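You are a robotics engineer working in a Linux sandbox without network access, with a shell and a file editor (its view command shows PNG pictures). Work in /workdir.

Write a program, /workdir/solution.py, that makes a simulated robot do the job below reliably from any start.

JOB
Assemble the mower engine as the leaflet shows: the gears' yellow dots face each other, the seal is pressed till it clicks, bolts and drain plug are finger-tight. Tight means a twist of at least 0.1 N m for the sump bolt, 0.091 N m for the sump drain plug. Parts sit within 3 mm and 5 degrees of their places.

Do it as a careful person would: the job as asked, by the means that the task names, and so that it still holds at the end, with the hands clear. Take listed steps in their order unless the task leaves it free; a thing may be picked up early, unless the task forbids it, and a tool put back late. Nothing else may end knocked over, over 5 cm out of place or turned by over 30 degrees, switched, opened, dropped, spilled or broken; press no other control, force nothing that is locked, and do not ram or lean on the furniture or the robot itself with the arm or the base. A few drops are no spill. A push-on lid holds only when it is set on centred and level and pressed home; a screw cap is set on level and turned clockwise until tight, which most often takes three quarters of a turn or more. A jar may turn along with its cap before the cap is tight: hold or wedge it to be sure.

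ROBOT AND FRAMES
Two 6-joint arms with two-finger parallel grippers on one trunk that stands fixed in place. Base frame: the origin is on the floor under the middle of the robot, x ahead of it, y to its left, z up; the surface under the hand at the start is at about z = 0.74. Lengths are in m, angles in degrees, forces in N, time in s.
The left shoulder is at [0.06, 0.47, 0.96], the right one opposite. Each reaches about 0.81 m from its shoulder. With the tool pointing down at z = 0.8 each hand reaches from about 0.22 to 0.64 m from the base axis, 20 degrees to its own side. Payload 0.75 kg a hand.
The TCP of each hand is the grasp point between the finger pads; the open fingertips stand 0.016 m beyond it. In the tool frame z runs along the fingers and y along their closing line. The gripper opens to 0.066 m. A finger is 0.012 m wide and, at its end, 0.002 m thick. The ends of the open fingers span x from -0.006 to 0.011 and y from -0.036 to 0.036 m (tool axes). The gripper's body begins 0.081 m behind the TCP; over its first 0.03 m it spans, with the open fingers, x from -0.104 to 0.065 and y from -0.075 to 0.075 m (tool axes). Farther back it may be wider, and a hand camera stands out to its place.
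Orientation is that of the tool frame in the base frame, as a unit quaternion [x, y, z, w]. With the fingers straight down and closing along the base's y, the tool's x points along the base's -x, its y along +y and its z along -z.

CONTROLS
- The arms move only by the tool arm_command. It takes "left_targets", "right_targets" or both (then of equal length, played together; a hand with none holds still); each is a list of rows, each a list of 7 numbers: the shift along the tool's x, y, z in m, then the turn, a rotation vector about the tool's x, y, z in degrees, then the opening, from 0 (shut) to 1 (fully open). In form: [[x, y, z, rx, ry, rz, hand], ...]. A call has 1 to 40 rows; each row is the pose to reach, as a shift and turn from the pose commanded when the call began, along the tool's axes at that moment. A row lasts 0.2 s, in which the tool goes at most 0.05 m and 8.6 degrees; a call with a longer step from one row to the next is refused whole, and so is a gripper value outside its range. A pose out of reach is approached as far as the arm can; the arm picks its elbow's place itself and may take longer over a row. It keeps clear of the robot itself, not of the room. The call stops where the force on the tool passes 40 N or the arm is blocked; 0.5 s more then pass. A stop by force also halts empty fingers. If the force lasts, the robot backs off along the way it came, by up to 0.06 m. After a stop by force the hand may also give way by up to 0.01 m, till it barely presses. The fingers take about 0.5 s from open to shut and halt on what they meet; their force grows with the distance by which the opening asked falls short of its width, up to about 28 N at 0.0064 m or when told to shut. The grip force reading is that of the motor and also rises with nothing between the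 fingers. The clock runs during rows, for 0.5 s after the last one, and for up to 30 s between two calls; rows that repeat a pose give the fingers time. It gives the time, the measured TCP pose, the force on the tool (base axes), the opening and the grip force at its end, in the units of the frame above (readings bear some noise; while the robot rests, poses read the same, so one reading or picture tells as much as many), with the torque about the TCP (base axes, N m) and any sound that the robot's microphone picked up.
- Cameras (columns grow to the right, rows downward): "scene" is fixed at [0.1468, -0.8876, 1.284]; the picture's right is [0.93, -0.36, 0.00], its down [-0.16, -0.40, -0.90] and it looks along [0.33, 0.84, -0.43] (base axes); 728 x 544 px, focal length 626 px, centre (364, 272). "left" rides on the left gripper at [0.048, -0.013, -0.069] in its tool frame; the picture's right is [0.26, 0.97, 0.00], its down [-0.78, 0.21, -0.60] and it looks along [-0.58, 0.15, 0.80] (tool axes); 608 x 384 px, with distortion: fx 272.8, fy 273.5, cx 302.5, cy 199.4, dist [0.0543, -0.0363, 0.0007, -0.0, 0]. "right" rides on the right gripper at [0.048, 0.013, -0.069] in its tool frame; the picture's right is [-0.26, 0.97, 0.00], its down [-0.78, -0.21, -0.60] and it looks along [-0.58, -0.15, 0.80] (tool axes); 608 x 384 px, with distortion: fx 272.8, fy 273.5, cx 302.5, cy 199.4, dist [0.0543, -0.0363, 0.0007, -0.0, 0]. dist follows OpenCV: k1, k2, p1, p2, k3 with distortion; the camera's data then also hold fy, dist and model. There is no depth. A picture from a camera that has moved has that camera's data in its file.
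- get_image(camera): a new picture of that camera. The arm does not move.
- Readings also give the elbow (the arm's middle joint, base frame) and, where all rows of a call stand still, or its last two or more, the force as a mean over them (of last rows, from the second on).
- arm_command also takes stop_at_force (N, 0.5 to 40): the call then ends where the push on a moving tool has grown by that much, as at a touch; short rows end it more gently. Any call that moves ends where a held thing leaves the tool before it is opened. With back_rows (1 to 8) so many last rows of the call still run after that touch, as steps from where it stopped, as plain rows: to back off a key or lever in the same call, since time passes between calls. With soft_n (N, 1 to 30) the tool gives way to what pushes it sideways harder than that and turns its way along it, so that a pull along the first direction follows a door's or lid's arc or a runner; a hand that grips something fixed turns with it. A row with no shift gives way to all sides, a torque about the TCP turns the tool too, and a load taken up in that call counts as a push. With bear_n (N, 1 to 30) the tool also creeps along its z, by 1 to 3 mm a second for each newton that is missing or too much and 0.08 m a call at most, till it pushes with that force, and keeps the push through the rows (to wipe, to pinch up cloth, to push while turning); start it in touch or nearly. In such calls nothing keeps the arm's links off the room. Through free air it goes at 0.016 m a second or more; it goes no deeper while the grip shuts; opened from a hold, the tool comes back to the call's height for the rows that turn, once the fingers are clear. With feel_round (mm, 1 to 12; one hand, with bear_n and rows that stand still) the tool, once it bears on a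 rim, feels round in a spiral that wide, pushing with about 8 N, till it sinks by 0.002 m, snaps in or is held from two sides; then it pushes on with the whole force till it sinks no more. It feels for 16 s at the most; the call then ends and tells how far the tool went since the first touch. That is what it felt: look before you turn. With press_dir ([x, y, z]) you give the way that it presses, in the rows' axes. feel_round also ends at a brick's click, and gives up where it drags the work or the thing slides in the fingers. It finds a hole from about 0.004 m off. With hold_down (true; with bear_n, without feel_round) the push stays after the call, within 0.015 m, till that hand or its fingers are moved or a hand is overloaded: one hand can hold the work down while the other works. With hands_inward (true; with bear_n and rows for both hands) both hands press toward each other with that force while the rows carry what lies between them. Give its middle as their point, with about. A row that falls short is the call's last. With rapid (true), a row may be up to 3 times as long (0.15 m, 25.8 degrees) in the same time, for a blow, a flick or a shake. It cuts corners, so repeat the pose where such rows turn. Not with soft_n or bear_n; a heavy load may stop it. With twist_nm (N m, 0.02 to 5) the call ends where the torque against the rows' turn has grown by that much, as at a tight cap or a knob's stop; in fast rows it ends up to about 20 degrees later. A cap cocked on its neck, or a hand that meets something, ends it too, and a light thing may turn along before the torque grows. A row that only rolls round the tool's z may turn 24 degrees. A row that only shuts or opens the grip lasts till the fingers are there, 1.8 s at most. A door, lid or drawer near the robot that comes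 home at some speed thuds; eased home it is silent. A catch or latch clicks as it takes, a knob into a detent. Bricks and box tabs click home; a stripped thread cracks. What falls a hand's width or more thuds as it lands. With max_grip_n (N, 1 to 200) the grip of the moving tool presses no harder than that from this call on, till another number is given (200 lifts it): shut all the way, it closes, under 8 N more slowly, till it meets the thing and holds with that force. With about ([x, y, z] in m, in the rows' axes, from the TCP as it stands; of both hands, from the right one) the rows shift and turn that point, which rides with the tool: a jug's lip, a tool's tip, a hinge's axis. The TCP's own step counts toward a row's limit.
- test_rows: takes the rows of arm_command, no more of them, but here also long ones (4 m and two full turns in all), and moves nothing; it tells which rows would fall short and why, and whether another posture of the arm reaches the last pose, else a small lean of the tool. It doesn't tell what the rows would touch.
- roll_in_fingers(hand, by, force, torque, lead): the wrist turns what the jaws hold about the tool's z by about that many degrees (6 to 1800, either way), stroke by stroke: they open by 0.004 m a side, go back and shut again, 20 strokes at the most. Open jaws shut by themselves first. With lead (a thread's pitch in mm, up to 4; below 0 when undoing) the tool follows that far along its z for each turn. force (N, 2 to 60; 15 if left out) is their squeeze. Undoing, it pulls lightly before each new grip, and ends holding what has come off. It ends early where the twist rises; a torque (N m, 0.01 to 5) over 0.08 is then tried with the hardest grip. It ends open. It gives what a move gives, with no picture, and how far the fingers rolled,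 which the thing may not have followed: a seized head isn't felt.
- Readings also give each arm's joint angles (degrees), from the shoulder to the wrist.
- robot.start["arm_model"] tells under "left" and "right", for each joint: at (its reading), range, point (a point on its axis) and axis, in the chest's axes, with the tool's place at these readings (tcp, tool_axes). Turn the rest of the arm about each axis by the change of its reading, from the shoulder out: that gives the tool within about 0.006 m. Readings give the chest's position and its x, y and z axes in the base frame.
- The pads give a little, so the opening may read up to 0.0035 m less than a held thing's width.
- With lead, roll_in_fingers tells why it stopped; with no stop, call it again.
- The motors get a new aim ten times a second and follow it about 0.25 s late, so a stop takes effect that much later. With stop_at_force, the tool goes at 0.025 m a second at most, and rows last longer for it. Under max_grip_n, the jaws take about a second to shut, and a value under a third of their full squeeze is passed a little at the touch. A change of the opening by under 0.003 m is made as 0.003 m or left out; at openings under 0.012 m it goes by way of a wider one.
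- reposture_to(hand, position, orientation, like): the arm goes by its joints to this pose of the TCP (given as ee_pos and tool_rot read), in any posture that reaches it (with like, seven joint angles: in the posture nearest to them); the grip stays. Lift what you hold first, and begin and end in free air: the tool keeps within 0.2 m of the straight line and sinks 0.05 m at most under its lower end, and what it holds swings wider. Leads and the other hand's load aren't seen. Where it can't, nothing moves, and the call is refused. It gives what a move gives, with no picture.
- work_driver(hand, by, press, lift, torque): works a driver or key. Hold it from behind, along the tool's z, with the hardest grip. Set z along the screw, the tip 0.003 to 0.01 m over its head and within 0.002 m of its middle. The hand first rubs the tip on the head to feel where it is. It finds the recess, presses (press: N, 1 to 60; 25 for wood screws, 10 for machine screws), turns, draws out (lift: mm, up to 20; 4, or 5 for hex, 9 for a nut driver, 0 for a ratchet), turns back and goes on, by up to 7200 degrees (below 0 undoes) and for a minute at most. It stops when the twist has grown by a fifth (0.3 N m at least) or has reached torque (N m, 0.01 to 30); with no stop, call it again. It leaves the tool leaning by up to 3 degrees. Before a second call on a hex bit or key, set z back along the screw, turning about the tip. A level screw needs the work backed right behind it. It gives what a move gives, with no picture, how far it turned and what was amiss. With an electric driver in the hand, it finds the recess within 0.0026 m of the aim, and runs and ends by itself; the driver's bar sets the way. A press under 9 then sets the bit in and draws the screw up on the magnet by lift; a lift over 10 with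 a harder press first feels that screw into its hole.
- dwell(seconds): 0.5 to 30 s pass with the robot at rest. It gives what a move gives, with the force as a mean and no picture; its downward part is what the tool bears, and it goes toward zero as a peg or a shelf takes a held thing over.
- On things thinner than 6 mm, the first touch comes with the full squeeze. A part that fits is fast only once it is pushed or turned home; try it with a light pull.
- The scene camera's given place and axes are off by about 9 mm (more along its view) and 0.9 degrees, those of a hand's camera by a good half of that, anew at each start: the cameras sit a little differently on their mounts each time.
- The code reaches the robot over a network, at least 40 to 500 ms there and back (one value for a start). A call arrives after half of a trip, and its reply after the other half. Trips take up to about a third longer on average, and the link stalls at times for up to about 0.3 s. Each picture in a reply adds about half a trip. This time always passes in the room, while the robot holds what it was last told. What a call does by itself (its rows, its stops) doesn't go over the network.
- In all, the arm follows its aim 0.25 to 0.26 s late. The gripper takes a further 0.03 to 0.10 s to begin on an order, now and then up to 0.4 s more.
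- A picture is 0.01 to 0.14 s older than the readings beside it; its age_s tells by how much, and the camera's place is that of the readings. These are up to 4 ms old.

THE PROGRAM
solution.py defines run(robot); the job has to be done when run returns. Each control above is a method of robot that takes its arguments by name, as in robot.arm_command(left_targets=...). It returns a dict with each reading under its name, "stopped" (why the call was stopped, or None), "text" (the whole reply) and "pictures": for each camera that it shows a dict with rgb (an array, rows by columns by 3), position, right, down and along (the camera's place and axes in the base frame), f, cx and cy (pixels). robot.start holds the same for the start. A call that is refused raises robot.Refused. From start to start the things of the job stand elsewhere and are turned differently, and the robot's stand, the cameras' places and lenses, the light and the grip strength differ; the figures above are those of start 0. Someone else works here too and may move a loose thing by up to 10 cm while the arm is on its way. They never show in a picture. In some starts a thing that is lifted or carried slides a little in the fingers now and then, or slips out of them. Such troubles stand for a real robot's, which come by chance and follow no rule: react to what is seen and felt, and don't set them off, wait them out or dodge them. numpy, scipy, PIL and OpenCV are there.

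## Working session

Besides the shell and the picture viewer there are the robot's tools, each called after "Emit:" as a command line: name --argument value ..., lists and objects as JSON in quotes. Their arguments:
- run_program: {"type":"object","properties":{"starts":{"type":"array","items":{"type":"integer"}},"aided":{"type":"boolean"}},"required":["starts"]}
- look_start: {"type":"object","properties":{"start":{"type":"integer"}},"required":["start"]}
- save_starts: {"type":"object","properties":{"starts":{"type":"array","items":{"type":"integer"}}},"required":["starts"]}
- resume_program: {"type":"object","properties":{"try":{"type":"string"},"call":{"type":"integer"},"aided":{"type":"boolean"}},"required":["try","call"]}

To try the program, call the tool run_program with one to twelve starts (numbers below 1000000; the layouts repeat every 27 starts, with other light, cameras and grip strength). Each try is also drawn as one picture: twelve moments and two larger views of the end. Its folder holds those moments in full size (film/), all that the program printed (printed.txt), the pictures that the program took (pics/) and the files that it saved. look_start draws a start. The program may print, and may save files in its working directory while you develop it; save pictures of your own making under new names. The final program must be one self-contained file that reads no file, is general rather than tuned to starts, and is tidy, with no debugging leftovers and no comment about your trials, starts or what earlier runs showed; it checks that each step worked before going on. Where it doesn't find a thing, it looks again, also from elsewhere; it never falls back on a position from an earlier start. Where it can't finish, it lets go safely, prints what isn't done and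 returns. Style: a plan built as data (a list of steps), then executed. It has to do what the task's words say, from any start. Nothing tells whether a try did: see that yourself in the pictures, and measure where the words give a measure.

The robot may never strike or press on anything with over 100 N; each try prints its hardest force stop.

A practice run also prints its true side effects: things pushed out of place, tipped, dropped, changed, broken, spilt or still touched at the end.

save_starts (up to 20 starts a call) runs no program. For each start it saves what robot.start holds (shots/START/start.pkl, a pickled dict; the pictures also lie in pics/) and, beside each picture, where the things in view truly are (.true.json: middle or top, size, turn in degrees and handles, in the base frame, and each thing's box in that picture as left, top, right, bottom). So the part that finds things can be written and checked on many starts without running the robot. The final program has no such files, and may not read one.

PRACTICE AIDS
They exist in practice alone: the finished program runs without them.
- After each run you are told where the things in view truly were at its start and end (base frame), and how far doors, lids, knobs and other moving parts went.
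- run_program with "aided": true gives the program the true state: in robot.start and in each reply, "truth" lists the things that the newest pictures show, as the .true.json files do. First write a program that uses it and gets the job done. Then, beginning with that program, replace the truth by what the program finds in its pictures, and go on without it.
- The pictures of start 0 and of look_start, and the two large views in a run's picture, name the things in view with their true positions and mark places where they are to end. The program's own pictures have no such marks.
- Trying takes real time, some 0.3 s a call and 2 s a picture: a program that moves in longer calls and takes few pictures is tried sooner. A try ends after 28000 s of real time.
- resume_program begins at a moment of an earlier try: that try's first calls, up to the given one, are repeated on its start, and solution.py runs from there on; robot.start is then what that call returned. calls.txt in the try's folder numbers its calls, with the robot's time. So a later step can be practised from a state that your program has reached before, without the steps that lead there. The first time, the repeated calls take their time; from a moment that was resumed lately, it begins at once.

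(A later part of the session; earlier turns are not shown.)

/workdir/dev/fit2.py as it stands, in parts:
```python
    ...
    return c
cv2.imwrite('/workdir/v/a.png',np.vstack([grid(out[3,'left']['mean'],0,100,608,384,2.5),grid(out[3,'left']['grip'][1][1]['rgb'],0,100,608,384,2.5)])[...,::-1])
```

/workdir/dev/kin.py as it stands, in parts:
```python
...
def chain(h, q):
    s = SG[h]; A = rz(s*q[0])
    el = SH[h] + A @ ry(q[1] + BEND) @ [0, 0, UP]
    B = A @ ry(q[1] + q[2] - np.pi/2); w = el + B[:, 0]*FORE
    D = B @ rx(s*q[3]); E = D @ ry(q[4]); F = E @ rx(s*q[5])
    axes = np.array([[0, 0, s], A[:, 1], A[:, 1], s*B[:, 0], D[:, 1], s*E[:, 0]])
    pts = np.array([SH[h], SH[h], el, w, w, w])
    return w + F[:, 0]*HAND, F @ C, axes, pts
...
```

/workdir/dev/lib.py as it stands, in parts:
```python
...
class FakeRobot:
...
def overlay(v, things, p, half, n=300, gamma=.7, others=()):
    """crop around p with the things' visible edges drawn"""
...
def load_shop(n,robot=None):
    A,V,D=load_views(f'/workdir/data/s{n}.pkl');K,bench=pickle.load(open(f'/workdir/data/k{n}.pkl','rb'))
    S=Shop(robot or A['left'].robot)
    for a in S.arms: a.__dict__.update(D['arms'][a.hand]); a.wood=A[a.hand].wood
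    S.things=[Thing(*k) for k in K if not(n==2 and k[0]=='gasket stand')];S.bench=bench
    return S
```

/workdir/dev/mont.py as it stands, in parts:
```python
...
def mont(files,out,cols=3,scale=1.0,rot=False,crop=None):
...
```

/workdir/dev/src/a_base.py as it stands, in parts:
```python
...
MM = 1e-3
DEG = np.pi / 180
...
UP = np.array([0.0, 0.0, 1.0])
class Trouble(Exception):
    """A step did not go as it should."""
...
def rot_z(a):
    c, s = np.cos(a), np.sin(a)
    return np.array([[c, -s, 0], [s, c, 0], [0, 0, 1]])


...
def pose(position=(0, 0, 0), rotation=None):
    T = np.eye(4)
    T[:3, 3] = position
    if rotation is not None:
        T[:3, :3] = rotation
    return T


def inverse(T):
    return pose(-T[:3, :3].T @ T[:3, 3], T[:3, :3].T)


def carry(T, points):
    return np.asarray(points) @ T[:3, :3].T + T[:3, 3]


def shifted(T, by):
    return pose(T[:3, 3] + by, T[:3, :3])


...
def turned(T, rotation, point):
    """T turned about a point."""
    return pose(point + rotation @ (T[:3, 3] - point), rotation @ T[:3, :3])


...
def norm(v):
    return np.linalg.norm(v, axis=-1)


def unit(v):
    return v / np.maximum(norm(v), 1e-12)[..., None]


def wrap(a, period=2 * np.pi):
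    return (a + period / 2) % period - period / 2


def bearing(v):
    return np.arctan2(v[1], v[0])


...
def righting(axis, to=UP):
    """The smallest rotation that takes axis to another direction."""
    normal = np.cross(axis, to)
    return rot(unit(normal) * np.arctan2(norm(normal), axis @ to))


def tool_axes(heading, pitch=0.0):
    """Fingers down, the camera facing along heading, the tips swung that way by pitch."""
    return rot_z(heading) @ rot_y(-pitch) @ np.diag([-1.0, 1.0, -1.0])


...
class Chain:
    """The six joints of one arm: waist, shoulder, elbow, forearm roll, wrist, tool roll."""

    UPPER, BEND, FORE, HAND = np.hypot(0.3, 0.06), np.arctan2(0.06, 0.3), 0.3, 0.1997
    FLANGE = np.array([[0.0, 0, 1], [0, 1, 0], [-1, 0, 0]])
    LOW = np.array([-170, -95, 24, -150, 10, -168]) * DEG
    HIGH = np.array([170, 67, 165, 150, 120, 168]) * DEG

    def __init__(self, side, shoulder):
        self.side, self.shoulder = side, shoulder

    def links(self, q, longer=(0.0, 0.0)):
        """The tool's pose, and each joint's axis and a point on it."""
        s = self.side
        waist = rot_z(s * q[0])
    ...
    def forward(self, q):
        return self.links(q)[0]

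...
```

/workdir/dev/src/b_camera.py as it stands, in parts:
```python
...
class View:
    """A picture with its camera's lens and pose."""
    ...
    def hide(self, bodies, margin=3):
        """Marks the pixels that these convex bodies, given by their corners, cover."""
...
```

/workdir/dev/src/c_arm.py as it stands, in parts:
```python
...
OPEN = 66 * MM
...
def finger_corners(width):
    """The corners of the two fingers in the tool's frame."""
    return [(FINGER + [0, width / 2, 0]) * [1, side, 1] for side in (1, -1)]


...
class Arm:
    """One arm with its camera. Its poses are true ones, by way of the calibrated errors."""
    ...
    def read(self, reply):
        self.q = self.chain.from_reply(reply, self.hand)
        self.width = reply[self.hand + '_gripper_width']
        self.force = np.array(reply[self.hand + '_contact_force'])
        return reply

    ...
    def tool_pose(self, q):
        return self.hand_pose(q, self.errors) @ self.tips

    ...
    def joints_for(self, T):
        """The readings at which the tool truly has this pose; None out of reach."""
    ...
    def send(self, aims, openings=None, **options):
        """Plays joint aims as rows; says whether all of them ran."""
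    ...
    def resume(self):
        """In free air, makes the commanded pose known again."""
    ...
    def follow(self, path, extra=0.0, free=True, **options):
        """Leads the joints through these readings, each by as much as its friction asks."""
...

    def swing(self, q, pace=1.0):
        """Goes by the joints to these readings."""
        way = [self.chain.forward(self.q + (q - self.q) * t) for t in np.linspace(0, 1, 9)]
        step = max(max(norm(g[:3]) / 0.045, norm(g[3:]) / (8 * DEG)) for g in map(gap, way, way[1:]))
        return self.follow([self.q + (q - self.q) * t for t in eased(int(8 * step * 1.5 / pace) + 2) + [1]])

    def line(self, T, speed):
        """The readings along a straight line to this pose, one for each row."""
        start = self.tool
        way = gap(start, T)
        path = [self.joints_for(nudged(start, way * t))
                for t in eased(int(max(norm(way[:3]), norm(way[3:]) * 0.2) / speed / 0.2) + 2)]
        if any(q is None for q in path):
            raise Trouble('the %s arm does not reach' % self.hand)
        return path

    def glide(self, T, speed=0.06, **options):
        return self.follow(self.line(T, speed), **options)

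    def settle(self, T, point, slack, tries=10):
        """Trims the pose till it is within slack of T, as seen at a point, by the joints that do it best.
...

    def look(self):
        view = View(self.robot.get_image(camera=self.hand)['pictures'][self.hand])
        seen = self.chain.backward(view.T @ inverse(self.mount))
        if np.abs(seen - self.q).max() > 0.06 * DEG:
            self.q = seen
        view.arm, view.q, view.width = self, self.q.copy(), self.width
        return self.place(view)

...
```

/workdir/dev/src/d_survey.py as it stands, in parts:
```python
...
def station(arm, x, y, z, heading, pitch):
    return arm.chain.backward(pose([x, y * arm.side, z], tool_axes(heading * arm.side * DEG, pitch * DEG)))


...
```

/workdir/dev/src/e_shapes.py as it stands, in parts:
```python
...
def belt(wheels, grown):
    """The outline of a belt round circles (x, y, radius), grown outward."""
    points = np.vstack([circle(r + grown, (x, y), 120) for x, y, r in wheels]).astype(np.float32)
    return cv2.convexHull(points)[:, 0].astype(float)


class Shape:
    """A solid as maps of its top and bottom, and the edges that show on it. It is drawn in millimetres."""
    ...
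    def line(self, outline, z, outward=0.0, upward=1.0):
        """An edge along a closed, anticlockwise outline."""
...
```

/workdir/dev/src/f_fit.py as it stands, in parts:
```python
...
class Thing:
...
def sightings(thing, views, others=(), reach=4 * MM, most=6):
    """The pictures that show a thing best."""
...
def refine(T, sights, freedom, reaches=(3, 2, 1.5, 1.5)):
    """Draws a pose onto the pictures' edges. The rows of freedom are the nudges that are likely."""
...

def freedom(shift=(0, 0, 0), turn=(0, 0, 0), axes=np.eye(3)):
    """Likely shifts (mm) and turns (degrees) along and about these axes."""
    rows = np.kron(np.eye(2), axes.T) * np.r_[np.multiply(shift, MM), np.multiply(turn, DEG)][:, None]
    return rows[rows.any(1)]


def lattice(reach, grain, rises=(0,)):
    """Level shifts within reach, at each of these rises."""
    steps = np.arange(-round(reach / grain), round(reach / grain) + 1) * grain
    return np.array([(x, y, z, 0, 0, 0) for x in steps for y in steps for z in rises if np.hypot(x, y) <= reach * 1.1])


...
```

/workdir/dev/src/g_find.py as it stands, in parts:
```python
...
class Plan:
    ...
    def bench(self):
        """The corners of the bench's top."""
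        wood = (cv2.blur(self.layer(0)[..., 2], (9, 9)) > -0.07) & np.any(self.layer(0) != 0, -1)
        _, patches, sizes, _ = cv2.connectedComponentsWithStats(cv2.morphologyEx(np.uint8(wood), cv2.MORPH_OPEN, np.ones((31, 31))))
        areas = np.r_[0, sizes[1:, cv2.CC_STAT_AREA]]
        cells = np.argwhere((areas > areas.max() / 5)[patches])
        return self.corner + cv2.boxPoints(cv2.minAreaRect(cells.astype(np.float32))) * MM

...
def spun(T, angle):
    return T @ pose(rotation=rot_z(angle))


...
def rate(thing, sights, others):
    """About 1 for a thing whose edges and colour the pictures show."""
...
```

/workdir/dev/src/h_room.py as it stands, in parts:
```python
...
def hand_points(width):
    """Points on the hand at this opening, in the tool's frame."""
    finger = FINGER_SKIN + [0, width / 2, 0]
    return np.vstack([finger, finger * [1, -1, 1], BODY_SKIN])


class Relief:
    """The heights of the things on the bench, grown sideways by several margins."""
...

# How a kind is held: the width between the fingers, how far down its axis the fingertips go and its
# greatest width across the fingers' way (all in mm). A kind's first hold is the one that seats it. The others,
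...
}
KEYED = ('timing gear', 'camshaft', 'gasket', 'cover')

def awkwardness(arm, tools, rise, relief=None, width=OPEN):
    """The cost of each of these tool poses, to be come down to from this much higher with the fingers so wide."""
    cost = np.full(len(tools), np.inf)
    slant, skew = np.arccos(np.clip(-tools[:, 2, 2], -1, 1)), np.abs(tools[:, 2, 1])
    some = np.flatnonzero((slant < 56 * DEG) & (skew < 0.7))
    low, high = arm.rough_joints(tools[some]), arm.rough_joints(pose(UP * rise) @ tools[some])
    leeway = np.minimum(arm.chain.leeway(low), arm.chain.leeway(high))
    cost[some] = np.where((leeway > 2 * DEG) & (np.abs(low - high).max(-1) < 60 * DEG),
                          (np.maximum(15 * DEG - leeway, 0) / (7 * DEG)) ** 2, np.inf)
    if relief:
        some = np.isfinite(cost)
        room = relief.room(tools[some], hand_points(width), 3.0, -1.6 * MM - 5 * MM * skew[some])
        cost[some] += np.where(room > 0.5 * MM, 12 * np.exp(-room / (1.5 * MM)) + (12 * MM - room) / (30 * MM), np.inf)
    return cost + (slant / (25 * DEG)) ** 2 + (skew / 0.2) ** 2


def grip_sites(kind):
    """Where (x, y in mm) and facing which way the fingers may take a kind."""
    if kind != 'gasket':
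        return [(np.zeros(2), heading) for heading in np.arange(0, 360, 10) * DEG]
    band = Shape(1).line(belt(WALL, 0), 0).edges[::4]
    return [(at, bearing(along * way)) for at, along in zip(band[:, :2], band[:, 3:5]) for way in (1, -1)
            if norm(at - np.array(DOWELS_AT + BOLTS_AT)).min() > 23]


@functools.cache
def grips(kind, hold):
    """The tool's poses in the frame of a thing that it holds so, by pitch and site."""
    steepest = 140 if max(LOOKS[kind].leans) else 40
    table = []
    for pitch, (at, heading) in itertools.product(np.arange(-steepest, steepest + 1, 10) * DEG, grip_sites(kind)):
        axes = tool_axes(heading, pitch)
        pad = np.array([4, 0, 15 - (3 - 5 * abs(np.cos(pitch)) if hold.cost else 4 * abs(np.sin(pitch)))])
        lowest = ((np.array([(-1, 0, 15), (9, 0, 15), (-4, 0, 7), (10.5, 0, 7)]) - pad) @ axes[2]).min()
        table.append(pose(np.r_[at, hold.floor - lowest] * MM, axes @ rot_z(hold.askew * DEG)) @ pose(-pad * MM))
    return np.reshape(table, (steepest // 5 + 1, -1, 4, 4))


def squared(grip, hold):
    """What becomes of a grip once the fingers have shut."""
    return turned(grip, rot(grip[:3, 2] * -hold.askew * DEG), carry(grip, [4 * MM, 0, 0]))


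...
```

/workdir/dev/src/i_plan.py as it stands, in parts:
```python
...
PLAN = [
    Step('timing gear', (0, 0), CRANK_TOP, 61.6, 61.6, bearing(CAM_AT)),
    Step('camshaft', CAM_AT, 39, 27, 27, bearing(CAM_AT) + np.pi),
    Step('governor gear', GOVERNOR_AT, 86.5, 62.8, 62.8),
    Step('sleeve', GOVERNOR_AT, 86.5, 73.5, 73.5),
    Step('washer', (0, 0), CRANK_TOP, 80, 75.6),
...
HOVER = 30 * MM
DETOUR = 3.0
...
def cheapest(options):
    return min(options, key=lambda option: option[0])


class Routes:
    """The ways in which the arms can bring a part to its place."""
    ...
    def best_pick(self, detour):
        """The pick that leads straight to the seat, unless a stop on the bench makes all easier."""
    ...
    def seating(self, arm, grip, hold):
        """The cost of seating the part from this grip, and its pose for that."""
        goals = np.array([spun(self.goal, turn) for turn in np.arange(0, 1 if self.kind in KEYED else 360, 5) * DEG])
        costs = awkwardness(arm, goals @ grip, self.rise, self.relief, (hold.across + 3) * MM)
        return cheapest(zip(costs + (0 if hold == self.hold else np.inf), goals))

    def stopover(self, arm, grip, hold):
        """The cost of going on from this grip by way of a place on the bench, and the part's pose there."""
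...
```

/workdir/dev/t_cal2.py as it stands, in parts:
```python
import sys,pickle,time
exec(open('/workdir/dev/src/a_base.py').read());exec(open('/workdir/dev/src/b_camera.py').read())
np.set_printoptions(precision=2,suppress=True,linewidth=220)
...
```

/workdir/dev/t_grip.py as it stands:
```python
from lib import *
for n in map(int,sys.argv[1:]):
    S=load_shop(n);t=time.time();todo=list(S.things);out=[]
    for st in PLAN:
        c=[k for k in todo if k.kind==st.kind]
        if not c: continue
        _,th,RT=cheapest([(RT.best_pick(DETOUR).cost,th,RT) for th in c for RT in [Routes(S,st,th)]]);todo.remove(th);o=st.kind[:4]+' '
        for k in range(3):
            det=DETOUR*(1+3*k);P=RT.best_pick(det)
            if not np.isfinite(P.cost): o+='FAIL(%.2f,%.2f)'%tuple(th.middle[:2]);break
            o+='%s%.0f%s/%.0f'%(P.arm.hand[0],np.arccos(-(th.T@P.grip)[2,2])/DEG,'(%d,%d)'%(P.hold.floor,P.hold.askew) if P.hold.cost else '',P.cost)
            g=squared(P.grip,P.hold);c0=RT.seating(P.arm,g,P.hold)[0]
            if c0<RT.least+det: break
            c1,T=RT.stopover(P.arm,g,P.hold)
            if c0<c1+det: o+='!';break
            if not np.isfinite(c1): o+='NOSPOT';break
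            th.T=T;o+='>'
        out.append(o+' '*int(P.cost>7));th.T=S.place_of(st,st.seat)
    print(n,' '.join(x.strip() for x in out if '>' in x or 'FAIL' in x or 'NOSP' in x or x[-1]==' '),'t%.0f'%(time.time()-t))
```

```bash
cd /workdir/dev; python - <<'E'
s=open('src/a_base.py').read()
s=s.replace("HIGH = np.array([170, 67, 165, 150, 120, 168])","HIGH = np.array([170, 70, 165, 150, 120, 168])").replace("LOW = np.array([-170, -95, 24, -150, 10, -168])","LOW = np.array([-170, -95, 22, -150, 9, -168])")
open('src/a_base.py','w').write(s)
s=open('src/h_room.py').read()
a=s.index('# How a kind is held');b=s.index("KEYED =")
s=s[:a]+'''# How a kind is held: the width between the fingers, how far down its axis the fingertips go and its greatest
# width across the fingers' way (mm), and the tool's pitches to that axis. A kind's first hold seats it. The others,
# at a cost, only move it on the bench: the tool may be rolled, and the thing lie askew till the fingers shut.
Hold = namedtuple('Hold', 'width floor across pitches cost roll askew', defaults=(range(0, 41, 10), 0, 0, 0))
ANY_PITCH = range(0, 141, 10)
HOLDS = {
    'timing gear': [Hold(38, 4, 42)], 'camshaft': [Hold(14, 54, 14, range(0, 71, 10))], 'governor gear': [Hold(43, 1.5, 47)],
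    'sleeve': [Hold(12, 9.5, 12, ANY_PITCH)], 'washer': [Hold(35, -0.5, 36)], 'bearing': [Hold(42, 3, 44)],
    'dowel': [Hold(10, 12, 10, ANY_PITCH)], 'gasket': [Hold(6.7, -1.5, 7)], 'cover': [Hold(46, 27, 46)],
    'plug': [Hold(16, 11.2, 18.5, ANY_PITCH)], 'seal': [Hold(35.8, 2.5, 36)], 'pulley': [Hold(52, 4, 54)],
    'bolt': [Hold(13, 39.7, 15, ANY_PITCH), Hold(49, 19.5, 50, (82, 90, 98), 3, 90),
             *(Hold(8, floor, 8 + abs(askew) / 3.5, range(30, 141, 6), (30 - floor) / 8 + (askew / 25) ** 2, 0, askew)
               for floor in (22, 15, 8, 1) for askew in (0, 18, -18, 35, -35, 50, -50))],
}
'''+s[b:]
a=s.index("    steepest = 140");b=s.index("def squared")
s=s[:a]+'''    sites, table = grip_sites(kind), []
    for pitch in np.union1d(hold.pitches, np.negative(hold.pitches)) * DEG:
        axes = tool_axes(0, pitch)
        pad = np.array([4, 0, 15 - (3 - 5 * abs(np.cos(pitch)) if hold.cost else 4 * abs(np.sin(pitch)))])
        lowest = ((np.array([(-1, 0, 15), (9, 0, 15), (-4, 0, 7), (10.5, 0, 7)]) - pad) @ axes[2]).min()
        table.append(sites @ pose(UP * (hold.floor - lowest) * MM, axes @ rot_z((hold.roll + hold.askew) * DEG)) @ pose(-pad * MM))
    return np.array(table)


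'''+s[b:]
a=s.index("def grip_sites");b=s.index("@functools.cache")
s=s[:a]+'''def grip_sites(kind):
    """Where and facing which way the fingers may take a kind."""
    if kind != 'gasket':
        return np.array([pose(rotation=rot_z(heading * DEG)) for heading in range(0, 360, 6 if kind == 'bolt' else 10)])
    band = Shape(1).line(belt(WALL, 0), 0).edges[::4]
    return np.array([pose(at * MM, rot_z(bearing(along * way))) for at, along in zip(band[:, :3], band[:, 3:5]) for way in (1, -1)
                     if norm(at[:2] - np.array(DOWELS_AT + BOLTS_AT)).min() > 23])


'''+s[b:]
s=s.replace("(leeway > 2 * DEG)","(leeway > 1.5 * DEG)")
open('src/h_room.py','w').write(s)
E
export OMP_NUM_THREADS=1 OPENBLAS_NUM_THREADS=1; python t_grip.py 0 1 2 19 | sed 's/.*\(cove\|gask\|dowe\)[^ ]* [^ ]* bolt/bolt/' & python t_grip.py 7 8 9 11| sed 's/.*\(cove\|gask\|dowe\)[^ ]* [^ ]* bolt/bolt/'; wait
```

```text
bolt l43/8 bolt r10/11>l43/6 bolt FAIL(0.59,0.01) seal r0/5>l0/2 t13
1 bear r0/3>l0/0 bolt l43/12 bolt r51/9 bolt r31(22,0)/14>l33/6 bolt l16(15,-50)/19>l42/5 pull r0/3>l0/0 t20
2 timi l0/3>r10/0 bolt r7/9>r43/6 bolt r16/13>r41/5 t15
19 timi r10/4>l0/0 wash r29/8 bear r0/3>l0/0 bolt r35/8 bolt r36/10 bolt r39/35>r42/5 pull r0/3>l0/0 t13
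bolt r19(22,0)/11>r43/6 bolt r34(22,0)/17>l42/5 bolt r40(19,0)/23>r43/6 seal r0/5>l0/2 t20
bolt r5/9>l45/6 bolt l11(22,0)/12>l44/6 bolt l16(1,0)/14>l41/5 bolt r37(22,-35)/41>r43/5 plug r0/3>l0/0 pull r0/3>l0/0 t40
9 wash r0/3>l0/0 bolt r17/10>l43/6 bolt l20(15,18)/24>l42/5 seal r0/5>l0/2 pull r0/3>l0/0 t12
11 gove r0/4>l10/1 slee r40/7 wash r30/13>l0/0 plug r20/5>l0/0 t7
```

```bash
cd /workdir/dev
python - <<'E'
s=open('src/c_arm.py').read()
a=s.index('    def swing(');b=s.index('    def line(')
s=s[:a]+'''    def paced(self, way, pace):
        """Rows along a close-set way of readings, with a gentle start and end."""
        poses = [self.chain.forward(q) for q in way]
        rows = np.cumsum([0] + [max(norm(g[:3]) / 0.042, norm(g[3:]) / (7.5 * DEG), 1e-6) for g in map(gap, poses, poses[1:])])
        count = int(rows[-1] / pace) + 4
        speeds = np.minimum(np.minimum(np.arange(count), np.arange(count)[::-1]) + 0.7, 3)
        return list(np.array([np.interp(np.cumsum(speeds) / speeds.sum() * rows[-1], rows, joint) for joint in np.transpose(way)]).T)

    def swing(self, q):
        """Goes by the joints to these readings."""
        return self.follow(self.paced(np.linspace(self.q, q, 20), 1.0) + [q])

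    def ladder(self, q):
        """Readings from these straight up, or up by the shoulder where the arm cannot."""
        rungs = [q]
        while len(rungs) < 15:
            higher = self.joints_for(shifted(self.tool_pose(rungs[-1]), UP * 15 * MM))
            steady = higher is not None and np.abs(higher - rungs[-1]).max() < 12 * DEG
            rungs.append(higher if steady else rungs[-1] - np.eye(6)[1] * 1.5 * DEG)
        return rungs

'''+s[b:]
s=s.replace('''    def look(self):''','''    def grip(self, opening):
        self.send([self.aim] * 3, [opening] * 3)

    def look(self):''')
open('src/c_arm.py','w').write(s)
s=open('src/f_fit.py').read()
a=s.index('def freedom(');b=s.index('def lattice')
s=s[:a]+'''def freedom(shift=(0, 0, 0), turn=(0, 0, 0), axes=np.eye(3), lever=(0, 0, 0)):
    """Likely shifts (mm) and turns (degrees) along and about these axes, which meet a lever short of the origin."""
    rows = np.kron(np.eye(2), axes.T) * np.r_[np.multiply(shift, MM), np.multiply(turn, DEG)][:, None]
    rows[:, :3] += np.cross(rows[:, 3:], lever)
    return rows[rows.any(1)]


'''+s[b:]
open('src/f_fit.py','w').write(s)
E
cat > src/j_shop.py <<'E'


# ---------------------------------------------------------------------------- the work

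PAD = np.array([4, 0, 13]) * MM


class Load:
    """A thing in the fingers."""

    def __init__(self, arm, thing, hold, grip):
        self.arm, self.thing, self.hold = arm, thing, hold
        inside = inverse(arm.tool) @ thing.T
        pinched = carry(inside, carry(grip, PAD))
        if not hold.roll:
            inside = turned(inside, righting(inside[:3, 2], unit(inside[:3, 2] * [1, 0, 1])), pinched)
        if thing.kind in THREADED:
            inside = spun(inside, wrap(bearing(inside[1, :2]) - 90 * DEG, 60 * DEG))
        self.inside = shifted(inside, [0, -pinched[1], 0])

    @property
    def T(self):
        return self.arm.tool @ self.inside

    def tool_for(self, T):
        return T @ inverse(self.inside)

    def measure(self, others):
        """Looks how the thing lies in the fingers now; returns how well it shows there."""
        view = self.arm.look()
        thing, axes = self.thing.at(self.T), view.tool[:3, :3]
        sights, lever = sightings(thing, [view], others, 8 * MM), thing.T[:3, 3] - carry(view.tool, PAD)
        likely = np.vstack([freedom((0.7, 0.3, 0.5), (0.5, 2, 0), axes, lever), np.r_[0, 0, 0, thing.T[:3, 2] * DEG]])
        thing.T = refine(thing.T, sights, likely, (5, 3, 2, 1.5, 1.5))
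        note('measure', thing.kind, gap(self.inside, inverse(view.tool) @ thing.T) / SCALE, rate(thing, sights, others), view=view, things=[thing])  #dev
        self.inside = inverse(view.tool) @ thing.T
        return rate(thing, sights, others)


class Shop:
    """The two arms and what is known of the things on the bench."""

    def __init__(self, robot):
        self.robot = robot
        self.arms = [Arm(robot, hand) for hand in ('left', 'right')]
        self.things, self.mounted, self.bench, self.load = [], [], None, None

    @property
    def engine(self):
        return next(thing for thing in self.things if thing.kind == 'crankcase')

    def others(self, without):
        return [thing for thing in self.things if thing is not without]

    def relief(self, without=None):
        return Relief(self.others(without))

    def place_of(self, step, height):
        return self.engine.T @ pose(np.r_[step.at, height] * MM, rot_z(step.turn))

    def move(self, arm, goal):
        """Brings an arm to these readings by a way that is clear of everything."""
        load = self.load if self.load and self.load.arm is arm else None
        relief, points = self.relief(load and load.thing), hand_points(max(arm.width, arm.opening))
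        if load:
            points = np.vstack([points, load.thing.at(load.inside).points(400)])

        def room(way):
            return relief.room(np.array([arm.tool_pose(q) for q in way]), points, 0.6, 12 * MM)

        def across(i, j, arch):
            t = np.linspace(0, 1, int(np.abs((up[i] - down[j]) * [3, 3, 2, 1, 1, 0.7]).sum() / (5 * DEG)) + 3)[:, None]
            return up[i] + (down[j] - up[i]) * t - np.sin(np.pi * t) * np.eye(6)[1] * arch * 5 * DEG

        arm.resume()
        up, down = arm.ladder(arm.q), arm.ladder(goal)
        rungs = [range(room(ladder).argmax(), len(ladder), 2) for ladder in (up, down)]
        best = -1.0, None
        for choice in sorted(itertools.product(*rungs, (0, 1, 2, 4)), key=lambda c: c[0] + c[1] + 2.5 * c[2]):
            best = max(best, (room(across(*choice)).min(), choice))
            if best[0] > 11 * MM:
                break
        note('move', arm.hand, best)  #dev
        if best[0] < 2 * MM:
            raise Trouble('there is no clear way for the %s arm' % arm.hand)
        i, j, _ = best[1]
        legs = (up[:i + 1], 0.55), (across(*best[1]), 1.0), (down[j::-1], 0.55)
        if not arm.follow([q for way, pace in legs if len(way) > 1 for q in arm.paced(way, pace)] + [goal]):
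            raise Trouble('the %s arm was stopped on its way' % arm.hand)

    def travel(self, arm, T):
        """Brings a tool to a pose, with the other arm out of the way."""
        goal = arm.joints_for(T)
        if goal is None:
            raise Trouble('the %s arm does not reach' % arm.hand)
        self.park([other for other in self.arms if other is not arm])
        self.move(arm, goal)

    def park(self, arms):
        for arm in arms:
            if np.abs(arm.q - station(arm, *PARK))[:5].max() > 5 * DEG:
                self.move(arm, station(arm, *PARK))

    def recognise(self, arm, thing, reach=4 * MM):
        """Looks whether a thing is still where it was, and notes more exactly where."""
        view = arm.look()
        seen = fit(thing, [view], self.things, reach, respin=False)
        note('recognise', thing.kind, gap(thing.T, seen.T) / SCALE, seen.score, view=view, things=[seen])  #dev
        if seen.score < 0.55:
            raise Trouble('the %s is not where it was' % thing.kind)
        thing.T = seen.T

    def take(self, thing, pick):
        arm, hold, relief = pick.arm, pick.hold, self.relief(thing)
        widths = np.minimum(hold.across * MM + np.array([14, 10, 6]) * MM, OPEN)
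        _, arm.opening = cheapest((awkwardness(arm, thing.T @ pick.grip[None], HOVER, relief, w)[0] - w / (8 * MM), w) for w in widths)
        self.travel(arm, shifted(thing.T @ pick.grip, UP * HOVER))
        self.recognise(arm, thing)
        tool = thing.T @ pick.grip
        near = shifted(tool, UP * max(thing.points()[:, 2].max() - carry(tool, PAD)[2] + 5 * MM, 8 * MM).clip(0, 22 * MM))
        arm.glide(near)
        arm.settle(near, carry(near, PAD), slacks(1.0, 1.5, 1.5), 4)
        arm.glide(tool, 0.03)
        left = arm.settle(tool, carry(tool, PAD), slacks(1.0, 0.7, 1.5), 3)
        note('at grip', gap(arm.tool, tool) / SCALE, left)  #dev
        self.recognise(arm, thing, 2 * MM)
        arm.grip(0.0)
        self.load = Load(arm, thing, hold, squared(pick.grip, hold))
        note('shut', arm.width / MM, gap(inverse(pick.grip), self.load.inside) / SCALE)  #dev
        arm.glide(shifted(tool, UP * HOVER))
        note('lifted', arm.width / MM)  #dev
        if arm.width < (hold.width - 5) * MM:
            raise Trouble('the %s is not in the fingers' % thing.kind)
        self.load.measure(self.others(thing))

    def let_go(self, rise):
        load, arm = self.load, self.load.arm
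        load.thing.T, self.load = load.T, None
        arm.grip(min((load.hold.across + 4) * MM, OPEN))
        arm.glide(shifted(arm.tool, UP * rise))

    def put_down(self, T):
        load, arm = self.load, self.load.arm
        self.travel(arm, shifted(load.tool_for(T), UP * HOVER))
        load.measure(self.others(load.thing))
        arm.glide(shifted(load.tool_for(T), UP * 6 * MM))
        arm.glide(shifted(load.tool_for(T), UP * -1 * MM), 0.02, free=False)
        note('down', gap(load.T, T) / SCALE)  #dev
        self.let_go(HOVER)
        load.thing.T = pose([*load.thing.T[:2, 3], T[2, 3]], T[:3, :3])
        self.recognise(arm, load.thing)

    def insert(self, step, goal):
        load, arm = self.load, self.load.arm
        depth = (step.mouth - step.release) * MM

        def at(over):
            return load.tool_for(shifted(goal, UP * (depth + over)))

        def over():
            return load.T[2, 3] - goal[2, 3] - depth

        self.travel(arm, at(12 * MM))
        load.measure(self.others(load.thing))
        for attempt in range(4):
            arm.glide(at(3 * MM), 0.03)
            left = arm.settle(at(3 * MM), goal[:3, 3] + UP * (depth + 3 * MM), slacks(0.5, 1.5, 1.0), 6)
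            note('over mouth', gap(arm.tool, at(3 * MM)) / SCALE, left, view=arm.look(), things=[load.thing.at(load.T)])  #dev
            arm.glide(at(-8 * MM), 0.012, free=False)
            note('entered', over() / MM, gap(arm.tool, at(over())) / SCALE, arm.force)  #dev
            if over() < -5 * MM:
                break
        else:
            raise Trouble('the %s does not go in' % step.kind)
        arm.glide(at(-depth - 3 * MM), 0.03, free=False)
        note('seated', (over() + depth) / MM, gap(arm.tool, at(over())) / SCALE, arm.force, view=arm.look(), things=[load.thing.at(load.T)])  #dev
        self.let_go(max(HOVER, depth + 12 * MM))
        load.thing.T = shifted(goal, UP * (step.seat - step.release) * MM)
        self.mounted.append(load.thing)
        self.recognise(arm, load.thing)

    def mount(self, step):
        loose = [thing for thing in self.things if thing.kind == step.kind and thing not in self.mounted]
        for leg in range(3):
            detour = DETOUR * (1 + 3 * leg)
            pick, routes = min(((r.best_pick(detour), r) for r in (Routes(self, step, thing) for thing in loose)), key=lambda o: o[0].cost)
            note('pick', step.kind, pick.arm.hand, pick.cost, pick.hold)  #dev
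            if not np.isfinite(pick.cost):
                raise Trouble('no hand can bring the %s to its place' % step.kind)
            self.take(routes.thing, pick)
            grip = inverse(self.load.inside)
            cost, goal = routes.seating(pick.arm, grip, pick.hold)
            if cost > routes.least + detour:
                onward, spot = routes.stopover(pick.arm, grip, pick.hold)
                if onward + detour < cost:
                    self.put_down(spot)
                    loose = [routes.thing]
                    continue
            return self.insert(step, goal)


def slacks(sideways, height, turn):
    """Weights for a nudge, from how much is allowed in mm and degrees."""
    return np.diag(1 / np.r_[np.array([sideways, sideways, height]) * MM, [turn * DEG] * 3])
E
python - <<'E'
s=open('/workdir/dev/src/h_room.py').read()
s=s.replace("KEYED = ('timing gear', 'camshaft', 'gasket', 'cover')","KEYED, THREADED = ('timing gear', 'camshaft', 'gasket', 'cover'), ('bolt', 'plug')")
open('/workdir/dev/src/h_room.py','w').write(s)
E
cat >> lib.py <<'E'
SCALE=np.repeat([MM,DEG],3)
LOG=dict(calls=0,t=0,n=0,robot=None)
def fmt(a):
    if isinstance(a,(float,np.floating)): return '%.2f'%a
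    if isinstance(a,np.ndarray): return '['+' '.join('%.1f'%x for x in a.ravel())+']'
    if isinstance(a,Hold): return 'H(%g,%g,%g)'%(a.floor,a.roll,a.askew)
    if isinstance(a,tuple): return '('+' '.join(map(fmt,a))+')'
    return str(a)
def note(*a,view=None,things=()):
    tag=''
    if view is not None:
        LOG['n']+=1;tag=' #%d'%LOG['n'];_os.makedirs('v',exist_ok=True)
        d={k:x for k,x in view.__dict__.items() if k not in('hidden',)};d['arm']=view.arm.hand;d['wood']=view.arm.wood
        pickle.dump((d,[(t.kind,t.T) for t in things],a[0]),open('v/%d.pkl'%LOG['n'],'wb'))
    open('log.txt','a').write('%4d %5.0f '%(LOG['calls'],LOG['t'])+' '.join(map(fmt,a))+tag+'\n')
class Spy:
    """counts calls, logs stops and sounds"""
    def __init__(s,robot): s.r=robot;s.start=robot.start;s.Refused=robot.Refused;LOG['robot']=s;s.truth=None
    def __getattr__(s,name):
        def call(**k):
            try: r=getattr(s.r,name)(**k)
            except s.Refused as e: note('REFUSED',name,str(e)[:200]);raise
            LOG['calls']+=1;LOG['t']=r.get('t',LOG['t']);s.truth=r.get('truth') or s.truth
            for key in ('stopped','sound','sounds','heard'):
                if r.get(key): note(key.upper(),r[key])
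            open('texts.txt','a').write('--- %d %s\n%s\n'%(LOG['calls'],name,r['text'] if name!='get_image' else ''))
            return r
        return call
class _A: pass
def load_note(run,n):
    d,th,tag=pickle.load(open(_g.glob('/workdir/runs/%s/v/%d.pkl'%(run,n))[0],'rb'));v=View.__new__(View);v.__dict__.update(d);v.arm=_A();v.arm.wood=d['wood'];v.arm.hand=d['arm']
    v.hide([carry(v.tool,c) for c in finger_corners(v.width)]);return v,[Thing(*t) for t in th],tag
def start_number(): return int(_os.getcwd().split('start')[-1])
def save_state(S,name):
    keys=('errors','tips','wood','mount','aim','sure','opening','leads','q','width')
    pickle.dump(dict(arms=[{k:getattr(a,k) for k in keys} for a in S.arms],things=[(t.kind,t.T,t in S.mounted) for t in S.things],bench=S.bench,calls=LOG['calls']),open(name,'wb'))
def load_state(name,robot):
    D=pickle.load(open(name,'rb'));S=Shop(FakeRobot(pickle.load(open('/workdir/shots/0/start.pkl','rb'))));S.robot=robot;S.bench=D['bench'];LOG['calls']=D['calls']
    for a,d in zip(S.arms,D['arms']): a.__dict__.update(d);a.robot=robot
    for k,T,m in D['things']:
        S.things.append(Thing(k,T))
        if m: S.mounted.append(S.things[-1])
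    return S
E
cat > show.py <<'E'
"""show.py RUN n n n ... [-w half_mm] [-raw] -> v/a.png"""
from lib import *
a=sys.argv[1:];raw='-raw' in a;full='-full' in a;half=None
if '-w' in a: i=a.index('-w');half=float(a[i+1])*MM;del a[i:i+2]
a=[x for x in a if x[0]!='-'];ims=[]
for x in a[1:]:
    run,n=x.split(':') if ':' in x else (a[0],x)
    v,th,tag=load_note(run+'*' if '_' not in run else run,int(n))
    if full or not th: im=(255*(v.rgb/255)**.7).astype(np.uint8)
    else: im=overlay(v,[] if raw else th,th[0].middle,half or min(th[0].radius*1.5+6*MM,.09),330)
    im=np.ascontiguousarray(im);cv2.putText(im,'%s %s'%(n,tag),(3,12),0,.45,(255,255,0));ims.append(im)
mont(ims,'/workdir/v/a.png',2 if full else 4)
E
cat > ../solution.py <<'E'
import sys; sys.path.insert(0,'/workdir/dev')
import os; os.environ['OMP_NUM_THREADS']=os.environ['OPENBLAS_NUM_THREADS']='1'
from lib import *
import traceback
def run(robot):
    S=load_shop(start_number(),Spy(robot))
    for a in S.arms: a.resume(); a.swing(station(a,*PARK))
    for i,st in enumerate(PLAN[:10]):
        save_state(S,'s%d.pkl'%i);note('=====',i,st.kind)
        try: S.mount(st)
        except Exception as e: note('FAIL',traceback.format_exc()[-400:]);print('failed',st.kind,e);return
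    save_state(S,'s10.pkl')
E
```

```text
(no output)
```

Emit:
run_program --starts '[4,0]' --aided true

```text
start 4: the program ran to its end; ended at 54 s after 32 calls; force stops 0; side effects: none; picture: runs/019_start4/film.png
truly, at the start (base frame, m): timing gear middle [0.26, -0.108, 0.747], turned 165.0 degrees; camshaft middle [0.522, -0.57, 0.778], turned 16.0 degrees; governor gear middle [0.314, -0.467, 0.749], turned 124.0 degrees; governor sleeve middle [0.291, -0.554, 0.749], turned 112.0 degrees; thrust washer middle [0.389, -0.548, 0.741], turned 93.0 degrees; ball bearing middle [0.345, -0.343, 0.746], turned -87.0 degrees; dowel pin middle [0.264, -0.176, 0.75], turned 145.0 degrees; dowel pin middle [0.262, -0.252, 0.75], turned 12.0 degrees; sump gasket middle [0.339, 0.195, 0.755], turned -99.0 degrees; sump cover middle [0.558, 0.199, 0.76], turned -98.0 degrees; drive pulley middle [0.38, -0.256, 0.751], turned 173.0 degrees; oil seal middle [0.302, -0.233, 0.744], turned 6.0 degrees; sump drain plug middle [0.54, -0.153, 0.75], turned -6.0 degrees; sump bolt middle [0.46, 0.04, 0.746], turned 87.0 degrees; sump bolt middle [0.415, -0.332, 0.746], turned 117.0 degrees; sump bolt middle [0.594, -0.446, 0.747], turned -59.0 degrees
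truly, at the end (base frame, m): timing gear middle [0.395, -0.065, 0.809], turned -65.0 degrees; camshaft middle [0.522, -0.57, 0.778], turned 16.0 degrees; governor gear middle [0.314, -0.467, 0.749], turned 124.0 degrees; governor sleeve middle [0.291, -0.554, 0.749], turned 112.0 degrees; thrust washer middle [0.389, -0.548, 0.741], turned 93.0 degrees; ball bearing middle [0.345, -0.343, 0.746], turned -87.0 degrees; dowel pin middle [0.264, -0.176, 0.75], turned 145.0 degrees; dowel pin middle [0.262, -0.252, 0.75], turned 12.0 degrees; sump gasket middle [0.339, 0.195, 0.755], turned -99.0 degrees; sump cover middle [0.558, 0.199, 0.76], turned -98.0 degrees; drive pulley middle [0.38, -0.256, 0.751], turned 173.0 degrees; oil seal middle [0.302, -0.233, 0.744], turned 6.0 degrees; sump bolt middle [0.46, 0.04, 0.746], turned 87.0 degrees; sump bolt middle [0.415, -0.332, 0.746], turned 117.0 degrees; sump bolt middle [0.594, -0.446, 0.747], turned -59.0 degrees; sump bolt middle [0.532, -0.231, 0.747], turned 174.0 degrees
failed camshaft 'float' object has no attribute 'clip'

start 0: the program ran to its end; ended at 50 s after 31 calls; force stops 0; side effects: none; picture: runs/019_start0/film.png
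truly, at the start (base frame, m): timing gear middle [0.321, -0.13, 0.747], turned 56.0 degrees; camshaft middle [0.602, -0.079, 0.778], turned 105.0 degrees; governor gear middle [0.34, -0.286, 0.749], turned 101.0 degrees; governor sleeve middle [0.498, -0.42, 0.749], turned 20.0 degrees; thrust washer middle [0.413, -0.202, 0.741], turned 61.0 degrees; ball bearing middle [0.447, -0.086, 0.746], turned 23.0 degrees; dowel pin middle [0.307, -0.367, 0.75], turned 51.0 degrees; dowel pin middle [0.368, -0.218, 0.75], turned 77.0 degrees; sump gasket middle [0.4, 0.309, 0.755], turned -119.0 degrees; sump cover middle [0.642, 0.371, 0.76], turned 68.0 degrees; drive pulley middle [0.741, -0.351, 0.751], turned -69.0 degrees; oil seal middle [0.436, -0.171, 0.744], turned 70.0 degrees; sump drain plug middle [0.39, -0.393, 0.75], turned 127.0 degrees; sump bolt middle [0.679, -0.244, 0.746], turned -24.0 degrees; sump bolt middle [0.322, -0.012, 0.746], turned -134.0 degrees; sump bolt middle [0.65, -0.324, 0.747], turned 106.0 degrees
truly, at the end (base frame, m): timing gear middle [0.445, 0.086, 0.809], turned -65.0 degrees; camshaft middle [0.602, -0.079, 0.778], turned 105.0 degrees; governor gear middle [0.34, -0.286, 0.749], turned 101.0 degrees; governor sleeve middle [0.498, -0.42, 0.749], turned 20.0 degrees; thrust washer middle [0.413, -0.202, 0.741], turned 61.0 degrees; ball bearing middle [0.447, -0.086, 0.746], turned 23.0 degrees; dowel pin middle [0.307, -0.367, 0.75], turned 51.0 degrees; dowel pin middle [0.368, -0.218, 0.75], turned 77.0 degrees; sump gasket middle [0.4, 0.309, 0.755], turned -119.0 degrees; sump cover middle [0.642, 0.371, 0.76], turned 68.0 degrees; drive pulley middle [0.741, -0.351, 0.751], turned -69.0 degrees; oil seal middle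 [0.436, -0.171, 0.744], turned 70.0 degrees; sump drain plug middle [0.39, -0.393, 0.75], turned 127.0 degrees; sump bolt middle [0.679, -0.244, 0.746], turned -24.0 degrees; sump bolt middle [0.322, -0.012, 0.746], turned -134.0 degrees; sump bolt middle [0.65, -0.324, 0.747], turned 106.0 degrees
failed camshaft 'float' object has no attribute 'clip'
```

```bash
cd /workdir/dev; sed -i 's/UP \* max(thing.points()\[:, 2\].max() - carry(tool, PAD)\[2\] + 5 \* MM, 8 \* MM).clip(0, 22 \* MM))/UP * np.clip(thing.points()[:, 2].max() - carry(tool, PAD)[2] + 5 * MM, 8 * MM, 22 * MM))/' src/j_shop.py; head -18 ../runs/019_start0/log.txt | cut -c1-150; head -5 ../runs/019_start0/calls.txt; tail -3 ../runs/019_start0/calls.txt | cut -c1-200; python show.py 019_start0 1 2 3 4 5 6 7 8
```

```text
   4     9 ===== 0 timing gear
   4     9 pick timing gear right 2.92 H(4,0,0)
   4     9 move right (0.01 (0 0 0))
   6    16 recognise timing gear [0.5 -0.2 0.3 0.0 0.0 -0.1] 1.28 #1
   9    19 at grip [0.1 0.7 -0.2 0.1 -0.1 -0.1] 0.75
  10    19 recognise timing gear [0.1 0.1 0.2 0.0 0.0 0.1] 1.28 #2
  11    21 shut 37.10 [-0.5 -0.0 -0.3 -0.0 -0.1 -0.1]
  12    22 lifted 37.10
  13    22 measure timing gear [0.8 0.0 0.2 -0.1 0.1 0.2] 1.18 #3
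  13    22 move right (0.01 (0 5 0))
  15    29 measure timing gear [0.1 -0.0 0.1 0.1 0.1 0.3] 1.33 #4
  23    36 over mouth [-0.6 0.3 0.2 -0.3 0.1 -0.2] 1.39 #5
  24    38 entered -7.81 [-1.2 1.1 0.0 0.1 0.2 -0.2] [1.2 0.6 0.7]
  26    42 seated 0.14 [-0.6 -0.4 0.0 -0.1 0.1 0.3] [-1.9 -2.8 9.3] #6
  29    46 recognise timing gear [0.2 0.7 0.0 0.0 0.0 -0.6] 1.04 #7
  29    46 ===== 1 camshaft
  29    46 pick camshaft right 7.18 H(54,0,0)
  29    46 move right (0.01 (0 0 1))
1 0.9 s reposture_to
2 5.3 s arm_command
3 6.2 s reposture_to
4 8.6 s arm_command
5 15.6 s arm_command
29 46.5 s get_image
30 50.1 s arm_command
31 50.2 s get_image
```

View /workdir/v/a.png

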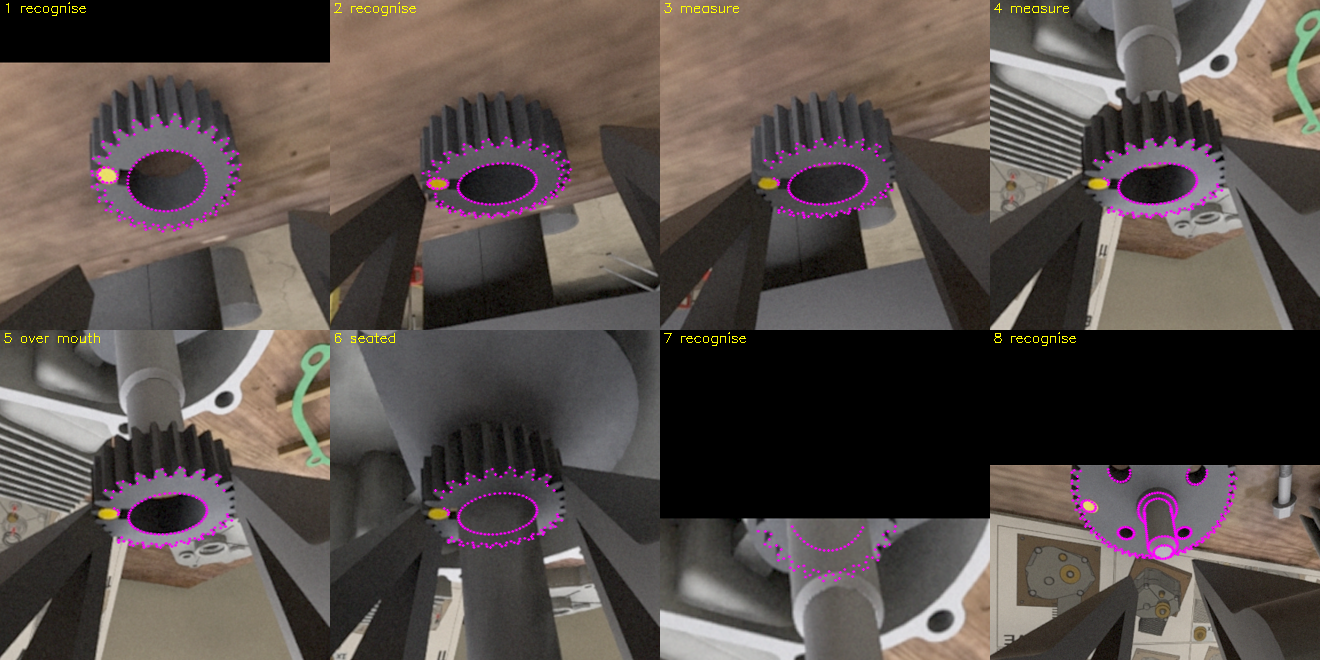

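Emit:
run_program --starts '[4,0]' --aided true

```text
start 4: the program ran to its end; ended at 176 s after 128 calls; force stops 0; side effects: none; picture: runs/020_start4/film.png
truly, at the start (base frame, m): timing gear middle [0.26, -0.108, 0.747], turned 165.0 degrees; camshaft middle [0.522, -0.57, 0.778], turned 16.0 degrees; governor gear middle [0.314, -0.467, 0.749], turned 124.0 degrees; governor sleeve middle [0.291, -0.554, 0.749], turned 112.0 degrees; thrust washer middle [0.389, -0.548, 0.741], turned 93.0 degrees; ball bearing middle [0.345, -0.343, 0.746], turned -87.0 degrees; dowel pin middle [0.264, -0.176, 0.75], turned 145.0 degrees; dowel pin middle [0.262, -0.252, 0.75], turned 12.0 degrees; sump gasket middle [0.339, 0.195, 0.755], turned -99.0 degrees; sump cover middle [0.558, 0.199, 0.76], turned -98.0 degrees; drive pulley middle [0.38, -0.256, 0.751], turned 173.0 degrees; oil seal middle [0.302, -0.233, 0.744], turned 6.0 degrees; sump drain plug middle [0.54, -0.153, 0.75], turned -6.0 degrees; sump bolt middle [0.46, 0.04, 0.746], turned 87.0 degrees; sump bolt middle [0.415, -0.332, 0.746], turned 117.0 degrees; sump bolt middle [0.594, -0.446, 0.747], turned -59.0 degrees
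truly, at the end (base frame, m): timing gear middle [0.395, -0.065, 0.809], turned -65.0 degrees; camshaft middle [0.42, -0.118, 0.804], turned -65.0 degrees; governor gear middle [0.359, -0.112, 0.812], turned -159.0 degrees; governor sleeve middle [0.359, -0.112, 0.823], turned 153.0 degrees; thrust washer middle [0.395, -0.064, 0.856], turned 146.0 degrees; ball bearing middle [0.345, -0.343, 0.746], turned -87.0 degrees; dowel pin middle [0.264, -0.176, 0.75], turned 145.0 degrees; dowel pin middle [0.262, -0.252, 0.75], turned 12.0 degrees; sump gasket middle [0.339, 0.195, 0.755], turned -99.0 degrees; sump cover middle [0.558, 0.199, 0.76], turned -98.0 degrees; drive pulley middle [0.38, -0.256, 0.751], turned 173.0 degrees; oil seal middle [0.302, -0.233, 0.744], turned 6.0 degrees; sump drain plug middle [0.54, -0.153, 0.75], turned -6.0 degrees; sump bolt middle [0.46, 0.04, 0.746], turned 87.0 degrees; sump bolt middle [0.415, -0.332, 0.746], turned 117.0 degrees; sump bolt middle [0.594, -0.446, 0.747], turned -59.0 degrees
failed washer the washer is not where it was

start 0: the program ran to its end; ended at 68 s after 45 calls; force stops 0; side effects: en cam is still touched; picture: runs/020_start0/film.png
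truly, at the start (base frame, m): timing gear middle [0.321, -0.13, 0.747], turned 56.0 degrees; camshaft middle [0.602, -0.079, 0.778], turned 105.0 degrees; governor gear middle [0.34, -0.286, 0.749], turned 101.0 degrees; governor sleeve middle [0.498, -0.42, 0.749], turned 20.0 degrees; thrust washer middle [0.413, -0.202, 0.741], turned 61.0 degrees; ball bearing middle [0.447, -0.086, 0.746], turned 23.0 degrees; dowel pin middle [0.307, -0.367, 0.75], turned 51.0 degrees; dowel pin middle [0.368, -0.218, 0.75], turned 77.0 degrees; sump gasket middle [0.4, 0.309, 0.755], turned -119.0 degrees; sump cover middle [0.642, 0.371, 0.76], turned 68.0 degrees; drive pulley middle [0.741, -0.351, 0.751], turned -69.0 degrees; oil seal middle [0.436, -0.171, 0.744], turned 70.0 degrees; sump drain plug middle [0.39, -0.393, 0.75], turned 127.0 degrees; sump bolt middle [0.679, -0.244, 0.746], turned -24.0 degrees; sump bolt middle [0.322, -0.012, 0.746], turned -134.0 degrees; sump bolt middle [0.65, -0.324, 0.747], turned 106.0 degrees
truly, at the end (base frame, m): timing gear middle [0.445, 0.085, 0.809], turned -66.0 degrees; camshaft middle [0.496, -0.091, 0.778], turned 145.0 degrees; governor gear middle [0.34, -0.286, 0.749], turned 101.0 degrees; governor sleeve middle [0.498, -0.42, 0.749], turned 20.0 degrees; thrust washer middle [0.413, -0.202, 0.741], turned 61.0 degrees; ball bearing middle [0.447, -0.086, 0.746], turned 23.0 degrees; dowel pin middle [0.307, -0.367, 0.75], turned 51.0 degrees; dowel pin middle [0.368, -0.218, 0.75], turned 77.0 degrees; sump gasket middle [0.4, 0.309, 0.755], turned -119.0 degrees; sump cover middle [0.642, 0.371, 0.76], turned 68.0 degrees; drive pulley middle [0.741, -0.351, 0.751], turned -69.0 degrees; oil seal middle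 [0.436, -0.171, 0.744], turned 70.0 degrees; sump drain plug middle [0.39, -0.393, 0.75], turned 127.0 degrees; sump bolt middle [0.679, -0.244, 0.746], turned -24.0 degrees; sump bolt middle [0.322, -0.012, 0.746], turned -134.0 degrees; sump bolt middle [0.65, -0.324, 0.747], turned 106.0 degrees
failed camshaft the right arm was stopped on its way
```

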